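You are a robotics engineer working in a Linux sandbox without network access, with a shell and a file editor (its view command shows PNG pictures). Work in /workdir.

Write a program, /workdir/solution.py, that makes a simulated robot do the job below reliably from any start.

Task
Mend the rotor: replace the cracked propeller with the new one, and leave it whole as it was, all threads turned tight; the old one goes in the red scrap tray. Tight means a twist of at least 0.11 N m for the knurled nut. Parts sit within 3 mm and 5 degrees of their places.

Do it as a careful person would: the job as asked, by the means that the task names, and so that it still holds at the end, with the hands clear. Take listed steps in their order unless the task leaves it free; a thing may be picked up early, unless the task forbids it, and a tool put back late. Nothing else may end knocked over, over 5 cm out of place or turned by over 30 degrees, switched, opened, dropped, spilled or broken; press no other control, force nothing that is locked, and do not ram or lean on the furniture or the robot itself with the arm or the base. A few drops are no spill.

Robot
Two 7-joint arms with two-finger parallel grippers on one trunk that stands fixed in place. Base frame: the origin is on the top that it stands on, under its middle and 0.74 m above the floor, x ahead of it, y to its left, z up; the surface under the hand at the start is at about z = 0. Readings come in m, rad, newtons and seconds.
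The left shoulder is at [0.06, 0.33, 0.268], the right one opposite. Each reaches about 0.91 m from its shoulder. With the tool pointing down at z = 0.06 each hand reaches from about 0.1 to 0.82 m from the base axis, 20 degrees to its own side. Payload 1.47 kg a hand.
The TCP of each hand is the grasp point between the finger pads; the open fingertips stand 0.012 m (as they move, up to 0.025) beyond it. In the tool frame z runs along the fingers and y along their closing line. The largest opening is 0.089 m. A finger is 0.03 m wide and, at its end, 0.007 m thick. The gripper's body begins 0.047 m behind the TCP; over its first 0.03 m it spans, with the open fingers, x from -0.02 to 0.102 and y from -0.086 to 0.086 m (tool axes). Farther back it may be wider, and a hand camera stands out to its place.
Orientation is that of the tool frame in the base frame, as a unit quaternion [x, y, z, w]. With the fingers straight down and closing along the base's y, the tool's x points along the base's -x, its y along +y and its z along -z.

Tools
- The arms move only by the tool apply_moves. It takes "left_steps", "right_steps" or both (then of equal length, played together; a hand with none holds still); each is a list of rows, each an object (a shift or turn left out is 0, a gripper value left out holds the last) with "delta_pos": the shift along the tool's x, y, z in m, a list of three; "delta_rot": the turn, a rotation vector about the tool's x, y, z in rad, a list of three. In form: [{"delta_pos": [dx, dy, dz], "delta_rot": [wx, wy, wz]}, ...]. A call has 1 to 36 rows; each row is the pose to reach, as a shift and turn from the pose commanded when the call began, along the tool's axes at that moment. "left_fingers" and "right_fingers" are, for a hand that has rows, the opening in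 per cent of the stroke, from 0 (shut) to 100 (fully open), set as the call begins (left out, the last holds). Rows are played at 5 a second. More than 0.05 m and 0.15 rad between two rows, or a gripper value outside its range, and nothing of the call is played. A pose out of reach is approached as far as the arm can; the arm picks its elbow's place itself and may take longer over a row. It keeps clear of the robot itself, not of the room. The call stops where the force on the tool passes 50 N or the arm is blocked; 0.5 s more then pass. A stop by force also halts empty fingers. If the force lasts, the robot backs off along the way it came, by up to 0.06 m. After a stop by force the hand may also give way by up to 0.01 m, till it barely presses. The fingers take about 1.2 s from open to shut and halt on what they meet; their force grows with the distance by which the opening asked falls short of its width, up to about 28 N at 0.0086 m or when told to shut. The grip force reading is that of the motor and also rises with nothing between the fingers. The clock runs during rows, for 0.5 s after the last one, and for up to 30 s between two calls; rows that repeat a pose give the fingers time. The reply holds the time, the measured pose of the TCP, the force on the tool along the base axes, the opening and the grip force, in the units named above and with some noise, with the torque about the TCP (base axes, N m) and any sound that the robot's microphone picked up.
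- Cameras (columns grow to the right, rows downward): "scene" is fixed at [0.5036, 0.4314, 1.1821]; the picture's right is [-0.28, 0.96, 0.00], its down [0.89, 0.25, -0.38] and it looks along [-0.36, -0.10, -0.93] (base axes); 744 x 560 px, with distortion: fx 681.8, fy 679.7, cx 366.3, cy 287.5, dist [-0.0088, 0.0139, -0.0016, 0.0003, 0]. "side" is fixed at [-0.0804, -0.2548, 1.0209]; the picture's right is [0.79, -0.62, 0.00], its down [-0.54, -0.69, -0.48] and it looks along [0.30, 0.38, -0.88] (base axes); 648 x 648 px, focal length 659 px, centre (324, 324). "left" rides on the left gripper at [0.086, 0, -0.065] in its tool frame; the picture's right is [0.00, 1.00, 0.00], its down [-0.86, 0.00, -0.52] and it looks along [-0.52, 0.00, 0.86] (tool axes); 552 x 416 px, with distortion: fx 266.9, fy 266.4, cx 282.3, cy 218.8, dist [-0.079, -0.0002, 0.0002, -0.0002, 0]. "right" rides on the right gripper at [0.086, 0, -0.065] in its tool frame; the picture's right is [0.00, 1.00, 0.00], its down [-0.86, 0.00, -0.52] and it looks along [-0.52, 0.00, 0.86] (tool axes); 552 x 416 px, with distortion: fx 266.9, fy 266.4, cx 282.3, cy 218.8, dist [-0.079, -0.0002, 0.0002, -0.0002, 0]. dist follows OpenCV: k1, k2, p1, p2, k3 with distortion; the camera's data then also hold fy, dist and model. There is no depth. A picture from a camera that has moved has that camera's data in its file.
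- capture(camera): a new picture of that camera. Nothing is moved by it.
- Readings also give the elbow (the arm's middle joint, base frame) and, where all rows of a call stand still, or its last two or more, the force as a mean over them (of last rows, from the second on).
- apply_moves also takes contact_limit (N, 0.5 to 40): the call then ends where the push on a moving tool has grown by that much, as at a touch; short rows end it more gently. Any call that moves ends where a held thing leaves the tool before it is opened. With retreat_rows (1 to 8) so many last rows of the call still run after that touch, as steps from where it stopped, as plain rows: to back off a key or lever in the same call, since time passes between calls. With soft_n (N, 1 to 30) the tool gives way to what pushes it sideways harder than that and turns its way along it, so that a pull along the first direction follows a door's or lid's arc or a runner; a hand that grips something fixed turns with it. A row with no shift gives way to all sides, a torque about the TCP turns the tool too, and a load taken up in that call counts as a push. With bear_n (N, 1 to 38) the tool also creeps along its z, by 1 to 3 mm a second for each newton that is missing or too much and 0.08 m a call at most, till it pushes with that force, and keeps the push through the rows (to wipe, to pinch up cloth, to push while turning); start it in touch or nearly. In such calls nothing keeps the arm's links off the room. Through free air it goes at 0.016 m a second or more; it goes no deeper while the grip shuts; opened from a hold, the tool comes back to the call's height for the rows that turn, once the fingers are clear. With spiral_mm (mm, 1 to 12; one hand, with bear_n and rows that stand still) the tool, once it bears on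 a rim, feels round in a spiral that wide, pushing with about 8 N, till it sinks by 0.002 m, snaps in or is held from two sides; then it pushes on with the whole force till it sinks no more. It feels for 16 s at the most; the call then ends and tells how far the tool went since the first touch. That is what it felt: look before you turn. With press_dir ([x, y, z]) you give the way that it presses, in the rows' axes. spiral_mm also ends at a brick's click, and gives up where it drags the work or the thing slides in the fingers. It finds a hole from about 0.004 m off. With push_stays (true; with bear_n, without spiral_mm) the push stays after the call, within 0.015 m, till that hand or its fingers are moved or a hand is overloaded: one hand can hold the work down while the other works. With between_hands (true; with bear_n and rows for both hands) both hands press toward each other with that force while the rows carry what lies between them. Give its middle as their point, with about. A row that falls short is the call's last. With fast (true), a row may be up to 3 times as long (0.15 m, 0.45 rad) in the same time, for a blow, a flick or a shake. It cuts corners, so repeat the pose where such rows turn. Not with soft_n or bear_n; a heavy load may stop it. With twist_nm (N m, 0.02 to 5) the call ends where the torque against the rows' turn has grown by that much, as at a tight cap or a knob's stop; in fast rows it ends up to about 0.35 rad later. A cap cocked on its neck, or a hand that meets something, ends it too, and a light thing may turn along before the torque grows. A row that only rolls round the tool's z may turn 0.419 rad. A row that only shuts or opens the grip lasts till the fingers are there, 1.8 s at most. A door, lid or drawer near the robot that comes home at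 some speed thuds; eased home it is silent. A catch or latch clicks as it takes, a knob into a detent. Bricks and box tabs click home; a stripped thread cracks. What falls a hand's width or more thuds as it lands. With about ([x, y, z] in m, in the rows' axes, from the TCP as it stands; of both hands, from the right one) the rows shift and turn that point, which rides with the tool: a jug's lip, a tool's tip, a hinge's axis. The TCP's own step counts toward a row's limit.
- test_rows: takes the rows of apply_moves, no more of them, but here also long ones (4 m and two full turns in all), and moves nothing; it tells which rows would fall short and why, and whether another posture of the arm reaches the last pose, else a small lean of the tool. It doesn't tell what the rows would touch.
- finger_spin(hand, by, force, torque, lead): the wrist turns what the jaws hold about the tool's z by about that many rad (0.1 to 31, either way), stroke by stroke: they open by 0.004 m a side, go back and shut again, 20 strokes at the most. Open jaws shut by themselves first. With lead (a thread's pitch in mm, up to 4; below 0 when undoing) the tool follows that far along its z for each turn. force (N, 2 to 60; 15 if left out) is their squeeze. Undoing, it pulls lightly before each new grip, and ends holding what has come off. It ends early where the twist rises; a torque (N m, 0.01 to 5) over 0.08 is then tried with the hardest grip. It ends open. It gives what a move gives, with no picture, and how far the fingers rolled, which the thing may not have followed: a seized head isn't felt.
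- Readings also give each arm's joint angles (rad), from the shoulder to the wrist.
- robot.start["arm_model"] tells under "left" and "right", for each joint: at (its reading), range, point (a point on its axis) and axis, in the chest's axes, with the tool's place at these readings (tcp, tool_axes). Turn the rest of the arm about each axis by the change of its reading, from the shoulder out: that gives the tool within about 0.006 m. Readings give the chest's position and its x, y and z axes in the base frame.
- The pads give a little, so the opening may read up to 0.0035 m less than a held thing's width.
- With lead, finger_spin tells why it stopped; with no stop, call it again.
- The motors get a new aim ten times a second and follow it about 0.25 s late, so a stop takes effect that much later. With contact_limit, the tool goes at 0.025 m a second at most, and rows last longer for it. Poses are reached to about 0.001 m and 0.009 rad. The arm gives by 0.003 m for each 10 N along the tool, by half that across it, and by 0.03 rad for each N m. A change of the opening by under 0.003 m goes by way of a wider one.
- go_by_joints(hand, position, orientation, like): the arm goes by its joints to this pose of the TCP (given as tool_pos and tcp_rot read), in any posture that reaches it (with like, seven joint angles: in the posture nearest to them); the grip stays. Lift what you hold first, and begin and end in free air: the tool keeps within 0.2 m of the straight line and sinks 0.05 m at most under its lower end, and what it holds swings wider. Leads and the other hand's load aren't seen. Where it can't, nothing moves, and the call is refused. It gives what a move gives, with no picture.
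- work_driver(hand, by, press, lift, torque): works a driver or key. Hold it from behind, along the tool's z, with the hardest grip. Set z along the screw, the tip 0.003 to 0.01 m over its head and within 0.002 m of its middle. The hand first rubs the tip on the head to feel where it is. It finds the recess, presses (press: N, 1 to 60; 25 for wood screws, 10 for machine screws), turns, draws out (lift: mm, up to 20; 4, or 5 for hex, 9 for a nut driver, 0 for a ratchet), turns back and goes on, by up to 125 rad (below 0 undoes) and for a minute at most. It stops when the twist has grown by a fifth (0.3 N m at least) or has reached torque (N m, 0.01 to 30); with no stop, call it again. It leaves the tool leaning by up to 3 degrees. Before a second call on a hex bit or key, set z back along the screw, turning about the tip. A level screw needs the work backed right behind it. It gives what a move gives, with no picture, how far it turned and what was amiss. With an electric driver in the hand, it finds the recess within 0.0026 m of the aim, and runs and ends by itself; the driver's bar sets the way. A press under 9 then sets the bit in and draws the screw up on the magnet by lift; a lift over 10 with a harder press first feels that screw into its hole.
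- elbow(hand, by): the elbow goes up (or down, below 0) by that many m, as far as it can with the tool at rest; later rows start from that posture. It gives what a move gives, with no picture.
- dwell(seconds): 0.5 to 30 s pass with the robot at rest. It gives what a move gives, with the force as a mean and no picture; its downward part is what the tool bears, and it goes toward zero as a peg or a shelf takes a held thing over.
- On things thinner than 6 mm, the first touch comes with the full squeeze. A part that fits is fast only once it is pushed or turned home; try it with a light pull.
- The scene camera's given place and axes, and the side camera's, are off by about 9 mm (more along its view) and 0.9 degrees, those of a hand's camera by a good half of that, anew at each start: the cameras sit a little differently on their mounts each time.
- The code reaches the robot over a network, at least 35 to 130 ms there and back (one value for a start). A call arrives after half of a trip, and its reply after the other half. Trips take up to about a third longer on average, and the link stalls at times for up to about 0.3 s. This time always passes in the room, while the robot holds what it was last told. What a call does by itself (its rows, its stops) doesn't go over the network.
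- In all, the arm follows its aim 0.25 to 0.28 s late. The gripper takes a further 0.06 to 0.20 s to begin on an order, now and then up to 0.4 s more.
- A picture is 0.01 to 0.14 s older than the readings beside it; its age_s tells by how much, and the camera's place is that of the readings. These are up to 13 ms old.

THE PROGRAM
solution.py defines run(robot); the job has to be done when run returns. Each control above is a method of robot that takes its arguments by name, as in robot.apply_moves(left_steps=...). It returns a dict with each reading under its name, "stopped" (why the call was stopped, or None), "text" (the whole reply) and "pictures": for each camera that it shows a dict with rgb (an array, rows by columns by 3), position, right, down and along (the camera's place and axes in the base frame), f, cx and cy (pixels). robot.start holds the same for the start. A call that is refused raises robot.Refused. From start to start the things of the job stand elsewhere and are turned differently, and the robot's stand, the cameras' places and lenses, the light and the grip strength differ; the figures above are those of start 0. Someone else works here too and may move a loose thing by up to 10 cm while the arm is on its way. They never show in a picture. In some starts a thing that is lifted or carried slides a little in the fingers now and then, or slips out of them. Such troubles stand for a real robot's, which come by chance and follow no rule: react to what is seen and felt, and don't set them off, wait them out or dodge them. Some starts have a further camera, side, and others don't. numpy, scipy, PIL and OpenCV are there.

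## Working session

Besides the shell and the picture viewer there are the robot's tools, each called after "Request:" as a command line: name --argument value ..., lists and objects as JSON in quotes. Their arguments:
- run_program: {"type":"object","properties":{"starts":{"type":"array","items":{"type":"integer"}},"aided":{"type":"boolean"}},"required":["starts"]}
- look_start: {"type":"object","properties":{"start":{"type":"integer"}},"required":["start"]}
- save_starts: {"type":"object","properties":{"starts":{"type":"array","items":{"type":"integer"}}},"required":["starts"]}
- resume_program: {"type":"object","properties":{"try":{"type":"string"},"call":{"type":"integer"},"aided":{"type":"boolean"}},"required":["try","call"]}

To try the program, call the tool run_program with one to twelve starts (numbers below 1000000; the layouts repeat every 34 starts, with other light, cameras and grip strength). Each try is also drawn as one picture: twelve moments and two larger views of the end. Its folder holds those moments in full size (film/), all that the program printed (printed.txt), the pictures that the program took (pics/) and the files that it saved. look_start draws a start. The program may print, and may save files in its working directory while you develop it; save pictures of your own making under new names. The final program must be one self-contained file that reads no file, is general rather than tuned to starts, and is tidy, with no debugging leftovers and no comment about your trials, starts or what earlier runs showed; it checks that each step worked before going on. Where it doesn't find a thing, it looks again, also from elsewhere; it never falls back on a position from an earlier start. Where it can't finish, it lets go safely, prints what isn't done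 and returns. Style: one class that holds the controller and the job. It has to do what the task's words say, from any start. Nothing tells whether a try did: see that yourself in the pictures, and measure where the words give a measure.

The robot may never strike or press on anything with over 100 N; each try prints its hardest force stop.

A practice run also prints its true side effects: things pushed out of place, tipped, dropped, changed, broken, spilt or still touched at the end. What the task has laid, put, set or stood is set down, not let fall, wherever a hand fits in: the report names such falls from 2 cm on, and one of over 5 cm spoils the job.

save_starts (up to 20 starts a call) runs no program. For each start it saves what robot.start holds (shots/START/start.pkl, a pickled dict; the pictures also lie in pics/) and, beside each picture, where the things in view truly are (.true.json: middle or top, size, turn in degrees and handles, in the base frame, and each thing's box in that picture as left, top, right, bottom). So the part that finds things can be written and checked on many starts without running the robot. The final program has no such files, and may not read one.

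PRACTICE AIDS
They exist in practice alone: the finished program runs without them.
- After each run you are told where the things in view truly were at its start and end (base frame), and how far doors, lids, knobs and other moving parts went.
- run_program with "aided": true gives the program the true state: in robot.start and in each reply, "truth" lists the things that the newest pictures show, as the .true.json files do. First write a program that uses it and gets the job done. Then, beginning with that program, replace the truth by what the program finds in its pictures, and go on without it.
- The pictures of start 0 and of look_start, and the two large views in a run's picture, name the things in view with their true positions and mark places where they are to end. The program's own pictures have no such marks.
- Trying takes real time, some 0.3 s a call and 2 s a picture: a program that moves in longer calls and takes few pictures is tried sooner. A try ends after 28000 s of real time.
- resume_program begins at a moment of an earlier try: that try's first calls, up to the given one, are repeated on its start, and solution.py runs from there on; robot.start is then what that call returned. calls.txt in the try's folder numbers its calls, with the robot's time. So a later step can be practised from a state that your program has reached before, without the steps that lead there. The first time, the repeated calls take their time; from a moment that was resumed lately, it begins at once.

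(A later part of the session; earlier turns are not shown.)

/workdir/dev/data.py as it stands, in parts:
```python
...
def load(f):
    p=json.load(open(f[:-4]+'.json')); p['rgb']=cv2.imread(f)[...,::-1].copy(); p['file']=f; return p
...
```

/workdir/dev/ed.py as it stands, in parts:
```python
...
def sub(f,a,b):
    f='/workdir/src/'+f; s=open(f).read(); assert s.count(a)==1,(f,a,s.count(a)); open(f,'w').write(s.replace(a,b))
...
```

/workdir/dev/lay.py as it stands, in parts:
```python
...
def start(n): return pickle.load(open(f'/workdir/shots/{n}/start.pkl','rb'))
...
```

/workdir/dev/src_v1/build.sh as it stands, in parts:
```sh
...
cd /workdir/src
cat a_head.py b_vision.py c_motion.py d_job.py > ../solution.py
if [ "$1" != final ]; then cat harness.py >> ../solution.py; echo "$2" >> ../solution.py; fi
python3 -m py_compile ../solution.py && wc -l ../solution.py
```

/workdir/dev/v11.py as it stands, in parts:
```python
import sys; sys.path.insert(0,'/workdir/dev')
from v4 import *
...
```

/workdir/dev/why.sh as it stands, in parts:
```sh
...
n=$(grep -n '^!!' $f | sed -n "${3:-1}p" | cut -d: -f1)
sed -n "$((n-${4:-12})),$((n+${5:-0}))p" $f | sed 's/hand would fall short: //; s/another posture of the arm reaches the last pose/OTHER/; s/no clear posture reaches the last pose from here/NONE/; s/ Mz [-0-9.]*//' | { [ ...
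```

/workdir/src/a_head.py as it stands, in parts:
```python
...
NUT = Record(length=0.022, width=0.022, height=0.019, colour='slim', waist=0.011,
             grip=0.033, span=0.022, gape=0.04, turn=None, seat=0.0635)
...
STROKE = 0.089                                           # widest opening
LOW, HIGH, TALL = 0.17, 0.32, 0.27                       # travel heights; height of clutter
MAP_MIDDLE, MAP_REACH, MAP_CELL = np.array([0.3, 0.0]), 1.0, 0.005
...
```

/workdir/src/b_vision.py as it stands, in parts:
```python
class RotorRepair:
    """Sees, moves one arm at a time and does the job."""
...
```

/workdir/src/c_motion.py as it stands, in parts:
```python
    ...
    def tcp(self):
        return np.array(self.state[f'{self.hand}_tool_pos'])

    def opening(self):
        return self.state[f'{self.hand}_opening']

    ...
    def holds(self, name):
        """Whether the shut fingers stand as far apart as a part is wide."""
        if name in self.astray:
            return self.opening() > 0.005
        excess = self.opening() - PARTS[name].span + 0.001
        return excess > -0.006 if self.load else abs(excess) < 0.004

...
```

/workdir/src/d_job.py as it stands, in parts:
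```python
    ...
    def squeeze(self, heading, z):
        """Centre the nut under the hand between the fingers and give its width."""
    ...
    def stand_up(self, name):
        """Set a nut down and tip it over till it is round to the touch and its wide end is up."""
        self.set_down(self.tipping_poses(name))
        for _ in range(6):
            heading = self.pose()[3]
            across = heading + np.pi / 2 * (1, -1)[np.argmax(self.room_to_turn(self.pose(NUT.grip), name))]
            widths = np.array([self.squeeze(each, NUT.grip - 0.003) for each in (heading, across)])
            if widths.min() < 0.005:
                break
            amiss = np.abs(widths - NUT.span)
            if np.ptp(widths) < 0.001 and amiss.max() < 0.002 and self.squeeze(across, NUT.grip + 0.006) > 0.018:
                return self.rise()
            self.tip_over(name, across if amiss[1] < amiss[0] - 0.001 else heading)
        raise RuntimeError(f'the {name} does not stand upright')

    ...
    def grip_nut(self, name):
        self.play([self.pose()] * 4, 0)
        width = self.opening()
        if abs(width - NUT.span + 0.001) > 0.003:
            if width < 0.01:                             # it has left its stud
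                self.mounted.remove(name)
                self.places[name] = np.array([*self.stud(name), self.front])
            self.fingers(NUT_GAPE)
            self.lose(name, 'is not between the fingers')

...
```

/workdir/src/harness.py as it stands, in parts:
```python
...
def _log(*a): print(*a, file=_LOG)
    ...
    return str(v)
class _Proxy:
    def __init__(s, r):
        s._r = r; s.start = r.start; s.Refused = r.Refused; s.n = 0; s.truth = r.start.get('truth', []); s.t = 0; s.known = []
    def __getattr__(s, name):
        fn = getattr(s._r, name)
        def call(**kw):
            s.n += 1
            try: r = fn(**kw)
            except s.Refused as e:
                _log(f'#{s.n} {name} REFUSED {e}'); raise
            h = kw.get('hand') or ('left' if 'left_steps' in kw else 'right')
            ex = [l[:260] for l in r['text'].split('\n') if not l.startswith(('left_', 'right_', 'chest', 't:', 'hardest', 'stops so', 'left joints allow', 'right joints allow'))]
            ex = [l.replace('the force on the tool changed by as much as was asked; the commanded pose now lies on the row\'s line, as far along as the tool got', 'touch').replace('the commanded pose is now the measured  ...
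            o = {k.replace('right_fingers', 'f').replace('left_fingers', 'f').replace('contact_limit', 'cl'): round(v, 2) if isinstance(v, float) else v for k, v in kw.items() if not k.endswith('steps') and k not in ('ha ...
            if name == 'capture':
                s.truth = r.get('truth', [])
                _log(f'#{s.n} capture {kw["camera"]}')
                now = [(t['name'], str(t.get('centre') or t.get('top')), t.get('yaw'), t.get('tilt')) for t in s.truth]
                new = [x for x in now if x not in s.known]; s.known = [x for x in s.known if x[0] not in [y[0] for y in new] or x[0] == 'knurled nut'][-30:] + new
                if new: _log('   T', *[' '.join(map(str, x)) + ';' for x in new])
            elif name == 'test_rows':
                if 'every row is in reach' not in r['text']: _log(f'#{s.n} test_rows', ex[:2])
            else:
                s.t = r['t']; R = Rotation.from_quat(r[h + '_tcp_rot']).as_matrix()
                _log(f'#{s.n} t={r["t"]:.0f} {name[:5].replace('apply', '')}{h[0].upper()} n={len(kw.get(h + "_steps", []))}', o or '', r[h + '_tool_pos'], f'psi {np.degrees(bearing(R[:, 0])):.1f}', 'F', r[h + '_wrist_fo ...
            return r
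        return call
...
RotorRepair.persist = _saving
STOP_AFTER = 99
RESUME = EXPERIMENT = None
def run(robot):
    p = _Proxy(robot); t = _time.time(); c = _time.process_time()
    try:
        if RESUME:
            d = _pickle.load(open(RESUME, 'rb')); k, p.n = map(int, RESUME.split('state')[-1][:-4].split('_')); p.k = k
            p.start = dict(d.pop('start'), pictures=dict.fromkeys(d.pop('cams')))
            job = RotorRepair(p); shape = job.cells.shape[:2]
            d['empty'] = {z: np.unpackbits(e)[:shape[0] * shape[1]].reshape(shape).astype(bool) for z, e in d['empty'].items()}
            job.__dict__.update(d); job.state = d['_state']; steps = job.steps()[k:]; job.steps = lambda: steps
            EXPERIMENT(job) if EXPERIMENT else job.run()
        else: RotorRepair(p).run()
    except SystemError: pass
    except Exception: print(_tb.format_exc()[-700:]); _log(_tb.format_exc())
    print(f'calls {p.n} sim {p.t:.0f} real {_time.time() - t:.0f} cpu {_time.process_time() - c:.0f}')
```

```bash
cd /workdir; grep -E "^>> (wipe|grope|tip|stand)|^!!|= squeeze|= search|bear_n|  T .*knurled|touch" runs/057_start105/log.txt | sed 's/ *q [-0-9. ]* E [-0-9. ]*$//; s/knurled nut \[0.245, 0.272[^;]*;//; s/  T .*\(knurled[^;]*\).*/  T \1/' | cut -c1-150 | head -64
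```

```text
>> grope second nut
!! grasp: RuntimeError the second nut is not between the fingers
>> grope second nut
   T knurled nut [0.189, 0.209, 0.018] -1.0 180
>> wipe_base
>> wipe [0.2848 0.2888] [0.0352 0.0355] 0.0060
#494 t=968 R n=5 {'cl': 5} [0.2864, 0.2896, 0.0471] psi 135.3 F [1.4, -1.2, -0.4] Mz 0.07 op 0.0004 ['row 5: touch']
#495 t=972 R n=13 {'bear_n': 4} [0.3217, 0.3266, 0.0246] psi 135.0 F [-0.1, -0.2, 0.4] Mz 0.0 op 0.0004
>> wipe [0.2056 0.2885] [-0.0355  0.0352] 0.0060
>> wipe [0.2058 0.2093] [-0.0352 -0.0355] 0.0060
#516 t=1017 R n=5 {'cl': 5} [0.206, 0.2108, 0.0435] psi -44.6 F [0.6, 0.9, 2.1] Mz 0.02 op 0.0004 ['row 5: touch']
#517 t=1021 R n=13 {'bear_n': 4} [0.1688, 0.1742, 0.046] psi -44.3 F [-0.1, -0.9, 4.0] Mz 0.05 op 0.0004
>> wipe [0.285  0.2096] [ 0.0355 -0.0352] 0.0060
   T knurled nut [0.158, 0.182, 0.011] -55.0 90
   = search second nut -> [[0.1594 0.181  0.003 ],0.0000]
>> stand_up second nut
#560 t=1107 R n=33 {'cl': 3} [0.3202, 0.0003, 0.0278] psi 97.9 F [0.6, 0.2, -0.8] Mz -0.02 op 0.024 ['row 19: touch']
   = squeeze 1.7040 0.0300 -> 0.0234
   = squeeze 3.2748 0.0300 -> 0.0193
>> tip_over second nut 1.7040
#598 t=1164 R n=33 {'cl': 3} [0.32, -0.0004, 0.0272] psi 97.4 F [0.1, -0.5, 0.2] Mz -0.03 op 0.0212 ['row 12: touch']
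   = squeeze 1.7034 0.0300 -> 0.0211
   = squeeze 3.2742 0.0300 -> 0.0212
   = squeeze 3.2742 0.0390 -> 0.0127
>> tip_over second nut 1.7034
#652 t=1240 R n=33 {'cl': 3} [0.3192, -0.0003, 0.0291] psi 97.9 F [1.4, -0.2, 0.1] Mz 0.01 op 0.0212 ['row 14: touch']
   = squeeze 1.7034 0.0300 -> 0.0212
   = squeeze 3.2742 0.0300 -> 0.0187
>> tip_over second nut 1.7034
#700 t=1306 R n=33 {'cl': 3} [0.3197, 0.0008, 0.026] psi 97.6 F [0.4, 0.8, 0.3] Mz 0.02 op 0.0211 ['row 13: touch']
   = squeeze 1.7034 0.0300 -> 0.0219
   = squeeze 3.2742 0.0300 -> 0.0209
>> tip_over second nut 1.7034
#750 t=1373 R n=33 {'cl': 3} [0.3195, 0.0004, 0.0279] psi 97.5 F [0.2, 0.3, 0.9] Mz -0.03 op 0.0211 ['row 13: touch']
   = squeeze 1.7037 0.0300 -> 0.0210
   = squeeze 3.2745 0.0300 -> 0.0187
>> tip_over second nut 1.7037
#798 t=1439 R n=33 {'cl': 3} [0.3208, 0.0005, 0.0279] psi 97.5 F [-0.1, 0.3, 1.3] Mz 0.01 op 0.0214 ['row 13: touch']
   = squeeze 1.7039 0.0300 -> 0.0211
   = squeeze 3.2747 0.0300 -> 0.0210
   = squeeze 3.2747 0.0390 -> 0.0127
>> tip_over second nut 1.7039
#852 t=1514 R n=33 {'cl': 3} [0.3196, -0.0002, 0.0283] psi 98.0 F [-0.4, -0.1, 0.4] Mz -0.04 op 0.0212 ['row 12: touch']
!! stand_up: RuntimeError the second nut does not stand upright
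>> grope second nut
   T knurled nut [0.318, 0.012, 0.011] -173.0 90
   = search second nut -> [[0.318  0.0111 0.003 ],0.0000]
>> stand_up second nut
#914 t=1615 R n=33 {'cl': 3} [0.3205, -0.0008, 0.0292] psi 97.5 F [-0.1, -0.8, 1.1] Mz -0.02 op 0.0192 ['row 19: touch']
   = squeeze 1.7034 0.0300 -> 0.0187
   = squeeze 3.2742 0.0300 -> 0.0214
>> tip_over second nut 3.2742
#952 t=1673 R n=33 {'cl': 3} [0.3209, -0.0004, 0.0271] psi 97.5 F [0.4, -0.1, 0.8] Mz 0.01 op 0.0212 ['row 14: touch']
   = squeeze 1.7039 0.0300 -> 0.0213
   = squeeze 3.2747 0.0300 -> 0.0213
   = squeeze 3.2747 0.0390 -> 0.0210
   T knurled nut [0.318, 0.016, 0.01] 143.0 0
```

```bash
cd /workdir; cat > /tmp/e.py <<'EOF'
import sys; sys.path.insert(0,'/workdir/dev')
from ed import *
sub('d_job.py',"""            amiss = np.abs(widths - NUT.span)
            if np.ptp(widths) < 0.001 and amiss.max() < 0.002 and self.squeeze(across, NUT.grip + 0.006) > 0.018:
""","""            amiss = np.abs(widths - NUT.span + PAD_GIVE)
            if amiss.max() < 0.0012 and self.squeeze(across, NUT.grip + 0.006) > 0.018:
""")
sub('d_job.py',"for _ in range(6):\n            heading","for _ in range(8):\n            heading")
sub('d_job.py',"abs(width - NUT.span + 0.001)","abs(width - NUT.span + PAD_GIVE)")
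sub('c_motion.py',"PARTS[name].span + 0.001","PARTS[name].span + PAD_GIVE")
sub('a_head.py',"LOW, HIGH, TALL","PAD_GIVE = 0.0008                                        # how much narrower a gripped part reads\nLOW, HIGH, TALL")
sub('harness.py',"""            s.n += 1
            try: r = fn(**kw)
""","""            s.n += 1; job = _JOB and _JOB[0]; key = job and job.hand + '_steps'
            if (INJECT and name == 'apply_moves' and job.load and list(kw) == [key] and job.tcp()[2] > 0.15 and len(kw[key]) > 1
                    and _RNG.random() < INJECT.get(job.load.split()[-1] if 'nut' in job.load else job.load, 0) * min(len(kw[key]), 10) / 5 * 0.7 ** len(_DROPS)):
                k = _RNG.integers(0, len(kw[key]) - 1); _DROPS.append(job.load); s.n += 2
                rows = kw[key][:k + 2]
                if k: 
                    fn(**{key: rows[:k]}); R = Rotation.from_rotvec(rows[k - 1]['delta_rot']); p0 = np.array(rows[k - 1]['delta_pos'])
                    rows = [dict(delta_pos=R.inv().apply(np.array(x['delta_pos']) - p0).tolist(), delta_rot=(R.inv() * Rotation.from_rotvec(x['delta_rot'])).as_rotvec().tolist()) for x in rows[k:]]
                else: s.n -= 1
                fn(**{key: rows, job.hand + '_fingers': min(100, 100 * (job.opening() + 0.008) / STROKE)})
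                r = fn(**{key: [{}] * 8, job.hand + '_fingers': 0}); r = dict(r, stopped='injected', text=r['text'] + '\\nthe held thing left the tool; the commanded pose is now the measured one')
                _log('!! INJECT', job.load); kw = dict(kw, injected=1)
            try: r = r if 'injected' in kw else fn(**kw)
""")
sub('harness.py',"class _Proxy:","INJECT = None; _JOB = []; _DROPS = []\nclass _Proxy:")
sub('harness.py',"    p = _Proxy(robot); t =","    global _RNG; _RNG = np.random.default_rng(int(abs(robot.start['pictures']['scene']['position'][0]) * 1e6) + SEED if 'scene' in robot.start.get('pictures', {}) else SEED)\n    p = _Proxy(robot); t =")
sub('harness.py',"STOP_AFTER = 99","STOP_AFTER = 99; SEED = 0\n_init = RotorRepair.__init__\ndef _noting(self, robot): _init(self, robot); _JOB[:] = [self]\nRotorRepair.__init__ = _noting")
EOF
python3 /tmp/e.py; src/build.sh dev "TRIES=7; INJECT={'nut':0.16,'plate':0.12,'spinner':0.1,OLD:0.08,NEW:0.1}"
```

```text
1497 ../solution.py
```

Request:
run_program --starts '[112,113,114,115,116,117,118,119,120,121,122,123]' --aided true

```text
start 112: the program ran to its end; ended at 1026 s after 589 calls; force stops 0; side effects: none; picture: runs/058_start112/film.png
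truly, at the start (base frame, m): new propeller middle [0.197, 0.189, 0.007], turned -12.0 degrees; spinner middle [0.245, 0.3, 0.091], turned -90.0 degrees; cracked propeller middle [0.245, 0.3, 0.049], turned -90.0 degrees; red scrap tray top [0.315, 0.738, 0.004], turned -109.0 degrees; rotor leaflet middle [0.548, 0.239, 0.133], turned -100.0 degrees; scrap tray middle [0.315, 0.738, 0.015], turned -109.0 degrees
truly, at the end (base frame, m): new propeller middle [0.199, 0.18, 0.007], turned -9.0 degrees; clamp plate middle [0.48, -0.08, 0.032], turned -102.0 degrees; knurled nut middle [0.362, 0.242, 0.01], turned -44.0 degrees; knurled nut middle [0.34, 0.102, 0.01], turned -49.0 degrees; spinner middle [0.369, -0.033, 0.024], turned -9.0 degrees; cracked propeller middle [0.245, 0.3, 0.051], turned -90.0 degrees; red scrap tray top [0.315, 0.738, 0.004], turned -109.0 degrees; notepad middle [0.64, -0.27, 0.004], turned -96.0 degrees; rotor leaflet middle [0.548, 0.239, 0.133], turned -100.0 degrees; scrap tray middle [0.315, 0.738, 0.015], turned -109.0 degrees
Trying again: the spinner slipped out of the fingers.
Trying again: the spinner slipped out of the fingers.
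Trying again: the plate slipped out of the fingers.
Trying again: the right arm cannot get to where it is needed.
Trying again: the plate slipped out of the fingers.
Trying again: the right arm cannot get to where it is needed.
Trying again: the right arm cannot get to where it is needed.
Trying again: the right arm cannot get to where it is needed.
Stopped: the right arm cannot get to where it is needed. Not done: take off the plate; take off the cracked propeller; scrap the cracked propeller; fit the new propeller; fit the plate; screw on the first nut; screw on the second nut; tighten the first nut; tighten the second nut; fit the spinner.
calls 589 sim 1026 real 1078 cpu 68

start 113: the program ran to its end; ended at 1400 s after 783 calls; force stops 0; side effects: none; picture: runs/058_start113/film.png
truly, at the start (base frame, m): new propeller middle [0.333, -0.148, 0.007], turned -95.0 degrees; spinner middle [0.245, 0.3, 0.091], turned -90.0 degrees; cracked propeller middle [0.245, 0.3, 0.049], turned -90.0 degrees; red scrap tray top [0.268, 0.69, 0.004], turned -83.0 degrees; rotor leaflet middle [0.507, 0.27, 0.133], turned -84.0 degrees
truly, at the end (base frame, m): new propeller middle [0.245, 0.3, 0.049], turned 90.0 degrees; knurled nut middle [0.245, 0.322, 0.073], turned 17.0 degrees; knurled nut middle [0.245, 0.278, 0.073], turned -26.0 degrees; spinner middle [0.245, 0.3, 0.091], turned -86.0 degrees; cracked propeller middle [0.272, 0.693, 0.011], turned 97.0 degrees; red scrap tray top [0.268, 0.69, 0.004], turned -83.0 degrees; rotor leaflet middle [0.507, 0.27, 0.133], turned -84.0 degrees; scrap tray middle [0.268, 0.69, 0.015], turned -83.0 degrees
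Trying again: the spinner slipped out of the fingers.
Trying again: the first nut slipped out of the fingers.
Trying again: the new propeller slipped out of the fingers.
The rotor is mended and the cracked propeller lies in the scrap tray.
calls 783 sim 1400 real 1563 cpu 68

start 114: the program ran to its end; ended at 1476 s after 939 calls; force stops 0; side effects: none; picture: runs/058_start114/film.png
truly, at the start (base frame, m): new propeller middle [0.266, -0.057, 0.007], turned 60.0 degrees; clamp plate middle [0.245, 0.2, 0.059], turned -90.0 degrees; spinner middle [0.245, 0.2, 0.091], turned -90.0 degrees; cracked propeller middle [0.245, 0.2, 0.049], turned -90.0 degrees; red scrap tray top [0.178, 0.613, 0.004], turned -111.0 degrees; rotor leaflet middle [0.515, 0.229, 0.133], turned -80.0 degrees; scrap tray middle [0.178, 0.613, 0.015], turned -111.0 degrees
truly, at the end (base frame, m): new propeller middle [0.266, -0.057, 0.007], turned 60.0 degrees; clamp plate middle [0.245, 0.2, 0.059], turned -90.0 degrees; knurled nut middle [0.382, -0.02, 0.01], turned -121.0 degrees; knurled nut middle [0.339, 0.604, 0.01], turned -168.0 degrees; spinner middle [0.16, 0.04, 0.028], turned -95.0 degrees; cracked propeller middle [0.245, 0.2, 0.049], turned -90.0 degrees; scrap tray middle [0.179, 0.614, 0.015], turned -111.0 degrees; rotor leaflet middle [0.515, 0.229, 0.133], turned -80.0 degrees; notepad middle [0.64, -0.37, 0.004], turned -96.0 degrees
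Trying again: the second nut slipped out of the fingers.
Trying again: the second nut slipped out of the fingers.
Trying again: the second nut is hemmed in.
Trying again: the second nut is not between the fingers.
Trying again: the second nut is hemmed in.
Trying again: the second nut is not between the fingers.
Stopped: the second nut slipped out of the fingers. Not done: take off the second nut; take off the plate; take off the cracked propeller; scrap the cracked propeller; fit the new propeller; fit the plate; screw on the first nut; screw on the second nut; tighten the first nut; tighten the second nut; fit the spinner.
calls 939 sim 1476 real 1590 cpu 74

start 115: the program ran to its end; ended at 824 s after 492 calls; force stops 0; side effects: none; picture: runs/058_start115/film.png
truly, at the start (base frame, m): new propeller middle [0.23, 0.022, 0.007], turned -11.0 degrees; spinner middle [0.245, 0.25, 0.091], turned -90.0 degrees; cracked propeller middle [0.245, 0.25, 0.049], turned -90.0 degrees; red scrap tray top [0.3, 0.634, 0.004], turned -82.0 degrees; rotor leaflet middle [0.566, 0.187, 0.133], turned -90.0 degrees; scrap tray middle [0.3, 0.634, 0.015], turned -82.0 degrees
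truly, at the end (base frame, m): new propeller middle [0.23, 0.022, 0.007], turned -16.0 degrees; clamp plate middle [0.245, 0.25, 0.059], turned -91.0 degrees; knurled nut middle [0.18, 0.12, 0.01], turned 75.0 degrees; knurled nut middle [0.245, 0.228, 0.073], turned -90.0 degrees; spinner middle [0.354, 0.108, 0.028], turned -110.0 degrees; cracked propeller middle [0.245, 0.25, 0.049], turned -91.0 degrees; red scrap tray top [0.3, 0.634, 0.004], turned -82.0 degrees; rotor leaflet middle [0.566, 0.187, 0.133], turned -90.0 degrees
Trying again: the spinner slipped out of the fingers.
Trying again: the first nut slipped out of the fingers.
Trying again: the right arm cannot get to where it is needed.
Trying again: the right arm cannot get to where it is needed.
Trying again: the right arm cannot get to where it is needed.
Trying again: the right arm cannot get to where it is needed.
Trying again: the right arm cannot get to where it is needed.
Stopped: the right arm cannot get to where it is needed. Not done: take off the first nut; take off the second nut; take off the plate; take off the cracked propeller; scrap the cracked propeller; fit the new propeller; fit the plate; screw on the first nut; screw on the second nut; tighten the first nut; tighten the second nut; fit the spinner.
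calls 492 sim 824 real 891 cpu 50

start 116: the program ran to its end; ended at 2205 s after 1378 calls; force stops 0; side effects: none; picture: runs/058_start116/film.png
truly, at the start (base frame, m): new propeller middle [0.339, -0.09, 0.007], turned 79.0 degrees; clamp plate middle [0.245, 0.25, 0.059], turned -90.0 degrees; spinner middle [0.245, 0.25, 0.091], turned -90.0 degrees; cracked propeller middle [0.245, 0.25, 0.049], turned -90.0 degrees; red scrap tray top [0.159, 0.664, 0.004], turned -79.0 degrees; rotor leaflet middle [0.572, 0.224, 0.133], turned -102.0 degrees; scrap tray middle [0.159, 0.664, 0.015], turned -79.0 degrees
truly, at the end (base frame, m): new propeller middle [0.245, 0.25, 0.049], turned 90.0 degrees; clamp plate middle [0.245, 0.25, 0.059], turned -90.0 degrees; knurled nut middle [0.281, 0.021, 0.01], turned -143.0 degrees; knurled nut middle [0.245, 0.228, 0.077], turned -136.0 degrees; spinner middle [0.465, -0.081, 0.028], turned -108.0 degrees; cracked propeller middle [0.163, 0.662, 0.011], turned 100.0 degrees; red scrap tray top [0.159, 0.664, 0.004], turned -79.0 degrees; rotor leaflet middle [0.572, 0.224, 0.133], turned -102.0 degrees
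Trying again: the spinner slipped out of the fingers.
Trying again: the first nut slipped out of the fingers.
Trying again: the first nut slipped out of the fingers.
Trying again: the first nut slipped out of the fingers.
Trying again: the first nut slipped out of the fingers.
Trying again: the first nut is not in sight.
Trying again: the first nut is not in sight.
Trying again: the first nut is not in sight.
Trying again: the first nut is not in sight.
Stopped: the first nut is not in sight. Not done: screw on the first nut; screw on the second nut; tighten the first nut; tighten the second nut; fit the spinner.
calls 1378 sim 2205 real 2166 cpu 110

start 117: the program ran to its end; ended at 2238 s after 1369 calls; force stops 0; side effects: none; picture: runs/058_start117/film.png
truly, at the start (base frame, m): new propeller middle [0.262, -0.096, 0.007], turned -173.0 degrees; clamp plate middle [0.195, 0.3, 0.059], turned -90.0 degrees; spinner middle [0.195, 0.3, 0.091], turned -90.0 degrees; cracked propeller middle [0.195, 0.3, 0.049], turned -90.0 degrees; red scrap tray top [0.252, 0.675, 0.004], turned -84.0 degrees; scrap tray middle [0.252, 0.675, 0.015], turned -84.0 degrees; rotor leaflet middle [0.527, 0.294, 0.133], turned -102.0 degrees
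truly, at the end (base frame, m): new propeller middle [0.195, 0.3, 0.049], turned -90.0 degrees; clamp plate middle [0.195, 0.3, 0.059], turned -90.0 degrees; knurled nut middle [0.195, 0.322, 0.073], turned -41.0 degrees; knurled nut middle [0.195, 0.278, 0.073], turned -20.0 degrees; spinner middle [0.317, 0.149, 0.024], turned 152.0 degrees; cracked propeller middle [0.258, 0.674, 0.011], turned 96.0 degrees; red scrap tray top [0.252, 0.675, 0.004], turned -84.0 degrees; rotor leaflet middle [0.524, 0.294, 0.133], turned -102.0 degrees; scrap tray middle [0.252, 0.675, 0.015], turned -84.0 degrees
Trying again: the spinner slipped out of the fingers.
Trying again: the spinner is not between the fingers.
Trying again: the spinner is not between the fingers.
Trying again: the arm was stopped on its way.
Trying again: the arm was stopped on its way.
Trying again: the second nut is not between the fingers.
Trying again: the second nut slipped out of the fingers.
Trying again: the second nut slipped out of the fingers.
Trying again: the spinner is hemmed in.
Trying again: the spinner is not between the fingers.
Trying again: the spinner is hemmed in.
Trying again: the spinner is hemmed in.
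Trying again: the spinner is hemmed in.
Trying again: the spinner is not between the fingers.
Stopped: the spinner is hemmed in. Not done: fit the spinner.
calls 1369 sim 2238 real 2314 cpu 97

start 118: the program ran to its end; ended at 822 s after 443 calls; force stops 1, the hardest at 50 N; side effects: none; picture: runs/058_start118/film.png
truly, at the start (base frame, m): new propeller middle [0.284, -0.175, 0.007], turned 132.0 degrees; spinner middle [0.245, 0.3, 0.091], turned -90.0 degrees; cracked propeller middle [0.245, 0.3, 0.049], turned -90.0 degrees; red scrap tray top [0.173, 0.722, 0.004], turned -85.0 degrees; rotor leaflet middle [0.526, 0.28, 0.133], turned -89.0 degrees
truly, at the end (base frame, m): new propeller middle [0.284, -0.175, 0.007], turned 132.0 degrees; clamp plate middle [0.376, 0.232, 0.004], turned -164.0 degrees; knurled nut middle [0.299, -0.039, 0.01], turned -95.0 degrees; knurled nut middle [0.38, 0.0, 0.01], turned -106.0 degrees; spinner middle [0.334, 0.159, 0.028], turned -153.0 degrees; cracked propeller middle [0.245, 0.3, 0.049], turned -91.0 degrees; red scrap tray top [0.173, 0.722, 0.004], turned -85.0 degrees; rotor leaflet middle [0.526, 0.28, 0.133], turned -89.0 degrees; scrap tray middle [0.173, 0.722, 0.015], turned -85.0 degrees
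Trying again: the plate slipped out of the fingers.
Trying again: the plate is not between the fingers.
Trying again: the plate is not between the fingers.
Trying again: the plate is not between the fingers.
Trying again: the plate is not between the fingers.
Trying again: the plate is not between the fingers.
Stopped: the plate slipped out of the fingers. Not done: take off the plate; take off the cracked propeller; scrap the cracked propeller; fit the new propeller; fit the plate; screw on the first nut; screw on the second nut; tighten the first nut; tighten the second nut; fit the spinner.
calls 443 sim 822 real 870 cpu 55

start 119: the program ran to its end; ended at 1392 s after 1023 calls; force stops 0; side effects: none; picture: runs/058_start119/film.png
truly, at the start (base frame, m): new propeller middle [0.211, -0.016, 0.007], turned -98.0 degrees; spinner middle [0.195, 0.25, 0.091], turned -90.0 degrees; cracked propeller middle [0.195, 0.25, 0.049], turned -90.0 degrees; red scrap tray top [0.247, 0.674, 0.004], turned -93.0 degrees; rotor leaflet middle [0.529, 0.326, 0.133], turned -79.0 degrees
truly, at the end (base frame, m): new propeller middle [0.211, -0.016, 0.007], turned -98.0 degrees; clamp plate middle [0.195, 0.25, 0.059], turned -90.0 degrees; knurled nut middle [0.417, 0.041, 0.011], turned -37.0 degrees; knurled nut middle [0.195, 0.228, 0.073], turned -90.0 degrees; spinner middle [0.46, 0.019, 0.028], turned -95.0 degrees; cracked propeller middle [0.195, 0.25, 0.049], turned -90.0 degrees; red scrap tray top [0.247, 0.674, 0.004], turned -93.0 degrees; scrap tray middle [0.247, 0.674, 0.015], turned -93.0 degrees
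Trying again: the first nut slipped out of the fingers.
Trying again: the first nut is not in sight.
Trying again: the first nut is not in sight.
Trying again: the first nut is not in sight.
Trying again: the first nut is not in sight.
Trying again: the first nut is not in sight.
Stopped: the first nut is not in sight. Not done: take off the first nut; take off the second nut; take off the plate; take off the cracked propeller; scrap the cracked propeller; fit the new propeller; fit the plate; screw on the first nut; screw on the second nut; tighten the first nut; tighten the second nut; fit the spinner.
calls 1023 sim 1392 real 1554 cpu 84

start 120: the program ran to its end; ended at 1202 s after 639 calls; force stops 0; side effects: none; picture: runs/058_start120/film.png
truly, at the start (base frame, m): new propeller middle [0.254, -0.045, 0.007], turned -175.0 degrees; spinner middle [0.195, 0.25, 0.091], turned -90.0 degrees; cracked propeller middle [0.195, 0.25, 0.049], turned -90.0 degrees; red scrap tray top [0.276, 0.665, 0.004], turned -72.0 degrees; rotor leaflet middle [0.52, 0.219, 0.133], turned -85.0 degrees; scrap tray middle [0.276, 0.665, 0.015], turned -72.0 degrees
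truly, at the end (base frame, m): new propeller middle [0.195, 0.25, 0.049], turned -90.0 degrees; clamp plate middle [0.195, 0.25, 0.059], turned -90.0 degrees; knurled nut middle [0.195, 0.228, 0.073], turned -21.0 degrees; spinner middle [0.195, 0.25, 0.091], turned -162.0 degrees; cracked propeller middle [0.28, 0.668, 0.011], turned -72.0 degrees; red scrap tray top [0.276, 0.665, 0.004], turned -72.0 degrees; rotor leaflet middle [0.52, 0.219, 0.133], turned -85.0 degrees
Trying again: the spinner slipped out of the fingers.
The rotor is mended and the cracked propeller lies in the scrap tray.
calls 639 sim 1202 real 1257 cpu 59

start 121: the program ran to its end; ended at 996 s after 779 calls; force stops 0; side effects: none; picture: runs/058_start121/film.png
truly, at the start (base frame, m): new propeller middle [0.251, 0.155, 0.007], turned -32.0 degrees; clamp plate middle [0.245, 0.3, 0.059], turned -90.0 degrees; spinner middle [0.245, 0.3, 0.091], turned -90.0 degrees; cracked propeller middle [0.245, 0.3, 0.049], turned -90.0 degrees; red scrap tray top [0.261, 0.738, 0.004], turned -71.0 degrees; rotor leaflet middle [0.57, 0.397, 0.133], turned -87.0 degrees
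truly, at the end (base frame, m): new propeller middle [0.245, 0.3, 0.049], turned 90.0 degrees; clamp plate middle [0.156, 0.308, 0.004], turned -89.0 degrees; knurled nut middle [0.46, 0.08, 0.01], turned -111.0 degrees; knurled nut middle [0.42, 0.0, 0.01], turned -110.0 degrees; spinner middle [0.401, 0.18, 0.028], turned -125.0 degrees; cracked propeller middle [0.265, 0.739, 0.011], turned -70.0 degrees; red scrap tray top [0.261, 0.739, 0.004], turned -71.0 degrees; rotor leaflet middle [0.57, 0.397, 0.133], turned -87.0 degrees; scrap tray middle [0.261, 0.739, 0.015], turned -71.0 degrees
Trying again: the cracked propeller slipped out of the fingers.
Trying again: the plate slipped out of the fingers.
Trying again: the right arm cannot get to where it is needed.
Trying again: the right arm cannot get to where it is needed.
Trying again: the right arm cannot get to where it is needed.
Trying again: the right arm cannot get to where it is needed.
Trying again: the right arm cannot get to where it is needed.
Stopped: the right arm cannot get to where it is needed. Not done: fit the plate; screw on the first nut; screw on the second nut; tighten the first nut; tighten the second nut; fit the spinner.
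calls 779 sim 996 real 1230 cpu 88

start 122: the program ran to its end; ended at 1711 s after 1317 calls; force stops 0; side effects: none; picture: runs/058_start122/film.png
truly, at the start (base frame, m): new propeller middle [0.196, -0.049, 0.007], turned -129.0 degrees; spinner middle [0.195, 0.25, 0.091], turned -90.0 degrees; cracked propeller middle [0.195, 0.25, 0.049], turned -90.0 degrees; red scrap tray top [0.133, 0.654, 0.004], turned -101.0 degrees; rotor leaflet middle [0.509, 0.347, 0.133], turned -99.0 degrees
truly, at the end (base frame, m): new propeller middle [0.196, -0.049, 0.007], turned -129.0 degrees; clamp plate middle [0.195, 0.25, 0.059], turned -90.0 degrees; knurled nut middle [0.198, 0.137, 0.01], turned 144.0 degrees; knurled nut middle [0.195, 0.228, 0.073], turned -90.0 degrees; spinner middle [0.32, 0.16, 0.028], turned -140.0 degrees; cracked propeller middle [0.195, 0.25, 0.049], turned -90.0 degrees; red scrap tray top [0.133, 0.654, 0.004], turned -101.0 degrees; rotor leaflet middle [0.509, 0.347, 0.133], turned -99.0 degrees; notepad middle [0.59, -0.32, 0.004], turned -96.0 degrees
Trying again: the first nut slipped out of the fingers.
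Trying again: 7.323440885358193 is not a number from -6.98132 to 6.98132.
Trying again: 7.323440885358192 is not a number from -6.98132 to 6.98132.
Trying again: 7.323440885358193 is not a number from -6.98132 to 6.98132.
Trying again: 7.847039660956491 is not a number from -6.98132 to 6.98132.
Trying again: 7.847039660956492 is not a number from -6.98132 to 6.98132.
Stopped: 7.847039660956491 is not a number from -6.98132 to 6.98132. Not done: take off the first nut; take off the second nut; take off the plate; take off the cracked propeller; scrap the cracked propeller; fit the new propeller; fit the plate; screw on the first nut; screw on the second nut; tighten the first nut; tighten the second nut; fit the spinner.
calls 1317 sim 1711 real 1990 cpu 104

start 123: the program ran to its end; ended at 1583 s after 911 calls; force stops 0; side effects: none; picture: runs/058_start123/film.png
truly, at the start (base frame, m): new propeller middle [0.246, -0.031, 0.007], turned -178.0 degrees; clamp plate middle [0.195, 0.3, 0.059], turned -90.0 degrees; spinner middle [0.195, 0.3, 0.091], turned -90.0 degrees; cracked propeller middle [0.195, 0.3, 0.049], turned -90.0 degrees; red scrap tray top [0.176, 0.712, 0.004], turned -93.0 degrees; scrap tray middle [0.176, 0.712, 0.015], turned -93.0 degrees; rotor leaflet middle [0.472, 0.341, 0.133], turned -89.0 degrees; notepad middle [0.59, -0.27, 0.004], turned -96.0 degrees
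truly, at the end (base frame, m): new propeller middle [0.195, 0.3, 0.049], turned -90.0 degrees; clamp plate middle [0.195, 0.3, 0.059], turned -90.0 degrees; spinner middle [0.195, 0.3, 0.091], turned -140.0 degrees; cracked propeller middle [0.181, 0.711, 0.011], turned 87.0 degrees; red scrap tray top [0.176, 0.712, 0.004], turned -93.0 degrees; rotor leaflet middle [0.472, 0.341, 0.133], turned -89.0 degrees; scrap tray middle [0.176, 0.712, 0.015], turned -93.0 degrees
Trying again: the spinner slipped out of the fingers.
Trying again: the second nut slipped out of the fingers.
Trying again: the cracked propeller slipped out of the fingers.
Trying again: the cracked propeller slipped out of the fingers.
Trying again: the cracked propeller has moved.
The rotor is mended and the cracked propeller lies in the scrap tray.
calls 911 sim 1583 real 1839 cpu 79
```

```bash
cd /workdir; wc -l src/*.py; cat src/build.sh; cat src/a_head.py
```

```text
  115 src/a_head.py
  260 src/b_vision.py
  362 src/c_motion.py
  656 src/d_job.py
  103 src/harness.py
 1496 total
#!/bin/bash
# build.sh final | dev [extra line]
cd /workdir/src
cat a_head.py b_vision.py c_motion.py d_job.py > ../solution.py
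if [ "$1" != final ]; then cat harness.py >> ../solution.py; echo "$2" >> ../solution.py; fi
python3 -m py_compile ../solution.py && wc -l ../solution.py
"""Replace the cracked propeller of a rotor and lay the old one in the scrap tray.

A place is (x, y, yaw) in the base frame. The hands always point straight down, so a pose
is (x, y, z, heading), the heading being the way from the TCP to the hand's camera.
"""
from contextlib import suppress
from itertools import permutations, product
from operator import itemgetter
from types import SimpleNamespace as Record

import cv2
import numpy as np
from scipy.optimize import least_squares
from scipy.spatial.transform import Rotation

# grip: TCP height over the part's underside; span: its width between the fingers;
# gape: the opening that goes round it; turn: heading less yaw (None for a round part);
# seat: height of its underside on the rotor; waist: height of its outline's middle.
PROPELLER = Record(length=0.34, width=0.028, height=0.013, colour='slim', waist=0.007,
                   grip=0.0267, span=0.026, gape=0.044, turn=0.0, seat=0.042, approaches=(np.pi / 2, -np.pi / 2))
PLATE = Record(length=0.064, width=0.024, height=0.008, colour='blue', waist=0.004,
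               grip=0.0217, span=0.064, gape=0.08, turn=np.pi / 2, seat=0.055, approaches=(0.0,))
NUT = Record(length=0.022, width=0.022, height=0.019, colour='slim', waist=0.011,
             grip=0.033, span=0.022, gape=0.04, turn=None, seat=0.0635)
SPINNER = Record(length=0.074, width=0.074, height=0.055, colour='yellow', waist=0.016,
                 grip=0.066, span=0.024, gape=0.054, turn=None, seat=0.064, approaches=(0.09,))
TRAY = Record(length=0.37, width=0.1, height=0.03, colour='red', waist=0.015,
              turn=0.0, floor=0.004, wall=0.004)
NEW, OLD, NUTS = 'new propeller', 'cracked propeller', ('first nut', 'second nut')
PARTS = {NEW: PROPELLER, OLD: PROPELLER, 'plate': PLATE, NUTS[0]: NUT, NUTS[1]: NUT,
         'spinner': SPINNER, 'tray': TRAY}

STUD_OFFSET, STUD_TOP, PIN_TOP = 0.022, 0.0703, 0.0745
CABLE = (0.29, 0.036, 0.045)                             # length, width, height, across the blades
BASE_HEIGHT = 0.008
ROTOR_SHAPE = ((0.12, 0.12, 0.02), (0.34, 0.036, 0.056), (0.07, 0.05, 0.09))
NUT_GRIP = 0.102                                         # TCP height that clears the centre pin
NUT_GAPE = 0.0303                                        # opening that clears the other nut
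THREAD = 6 * 2 * np.pi                                   # from a nut's first bite to its seat
TIGHT = (0.16, 0.16, 0.16, 0.145, 0.13)                  # N m to try; 0.11 is asked for
FLOORS = 0.015 * np.arange(6)                            # heights on which a fallen part may lie
SLIDE = 0.014                                            # how far a load can slide down unlost

MAST = np.zeros(2)                                       # where the trunk stands on the bench
ARM = 0.65                                               # from the shoulder to the wrist
WRIST = 0.22                                             # from the wrist to the TCP
EYE_AHEAD, EYE_ABOVE = 0.086, 0.065                      # from the TCP to the hand's camera
STROKE = 0.089                                           # widest opening
PAD_GIVE = 0.0008                                        # how much narrower a gripped part reads
LOW, HIGH, TALL = 0.17, 0.32, 0.27                       # travel heights; height of clutter
MAP_MIDDLE, MAP_REACH, MAP_CELL = np.array([0.3, 0.0]), 1.0, 0.005
PARKED = (0.5, -0.6, -1.6, 1.5, 0.0, 1.3, 0.0)           # joints: leaning away behind the bench
UPRIGHT = (0.9, -0.3, 0.0, 0.9, 0.0, 0.7, 0.0)           # joints: straight up over its own base
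TRIES = 8


def unit(angle):
    return np.stack([np.cos(angle), np.sin(angle)], axis=-1)


def bearing(vector):
    return np.arctan2(vector[..., 1], vector[..., 0])


def wrap(angle, period=2 * np.pi):
    return (angle + period / 2) % period - period / 2


def distance(a, b):
    return np.linalg.norm(np.asarray(a)[..., :2] - np.asarray(b)[..., :2], axis=-1)


def apart(a, b):
    """How far apart two poses are, a turn counting as a shift of the hand's rim."""
    return np.linalg.norm((a - b) * [1, 1, 1, 0.15], axis=-1)


def shifted(place, along, across=0.0):
    """The place moved along and across its own yaw."""
    return np.array([*(place[:2] + along * unit(place[2]) + across * unit(place[2] + np.pi / 2)),
                     place[2]])


def within(points, place, length, width):
    """Which points lie in the rectangle at the place."""
    offset = points - place[:2]
    return ((np.abs(offset @ unit(place[2])) <= length / 2)
            & (np.abs(offset @ unit(place[2] + np.pi / 2)) <= width / 2))


def grid(middle, reach, cell):
    """Points of a square grid, indexed by x and then by y."""
    steps = np.arange(-round(reach / cell), round(reach / cell) + 1) * cell
    return np.stack(np.meshgrid(middle[0] + steps, middle[1] + steps, indexing='ij'), axis=-1)


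def disc(radius, cell):
    return (distance(grid((0, 0), radius, cell), (0, 0)) <= radius + cell / 4).astype(np.uint8)


def ring(radius, cell):
    return disc(radius, cell) & (distance(grid((0, 0), radius, cell), (0, 0)) > 0.87 * radius)


def on_map(layer, points):
    """The values of a map of the bench at points."""
    cells = np.clip(np.rint((points - MAP_MIDDLE + MAP_REACH) / MAP_CELL).astype(int), 0, len(layer) - 1)
    return layer[cells[..., 0], cells[..., 1]]


def pointing_down(heading, lean=0.0):
    """The tool's axes; a lean raises the side on which the camera is."""
    return Rotation.from_euler('ZYX', [heading, -lean, np.pi]).as_matrix()
```

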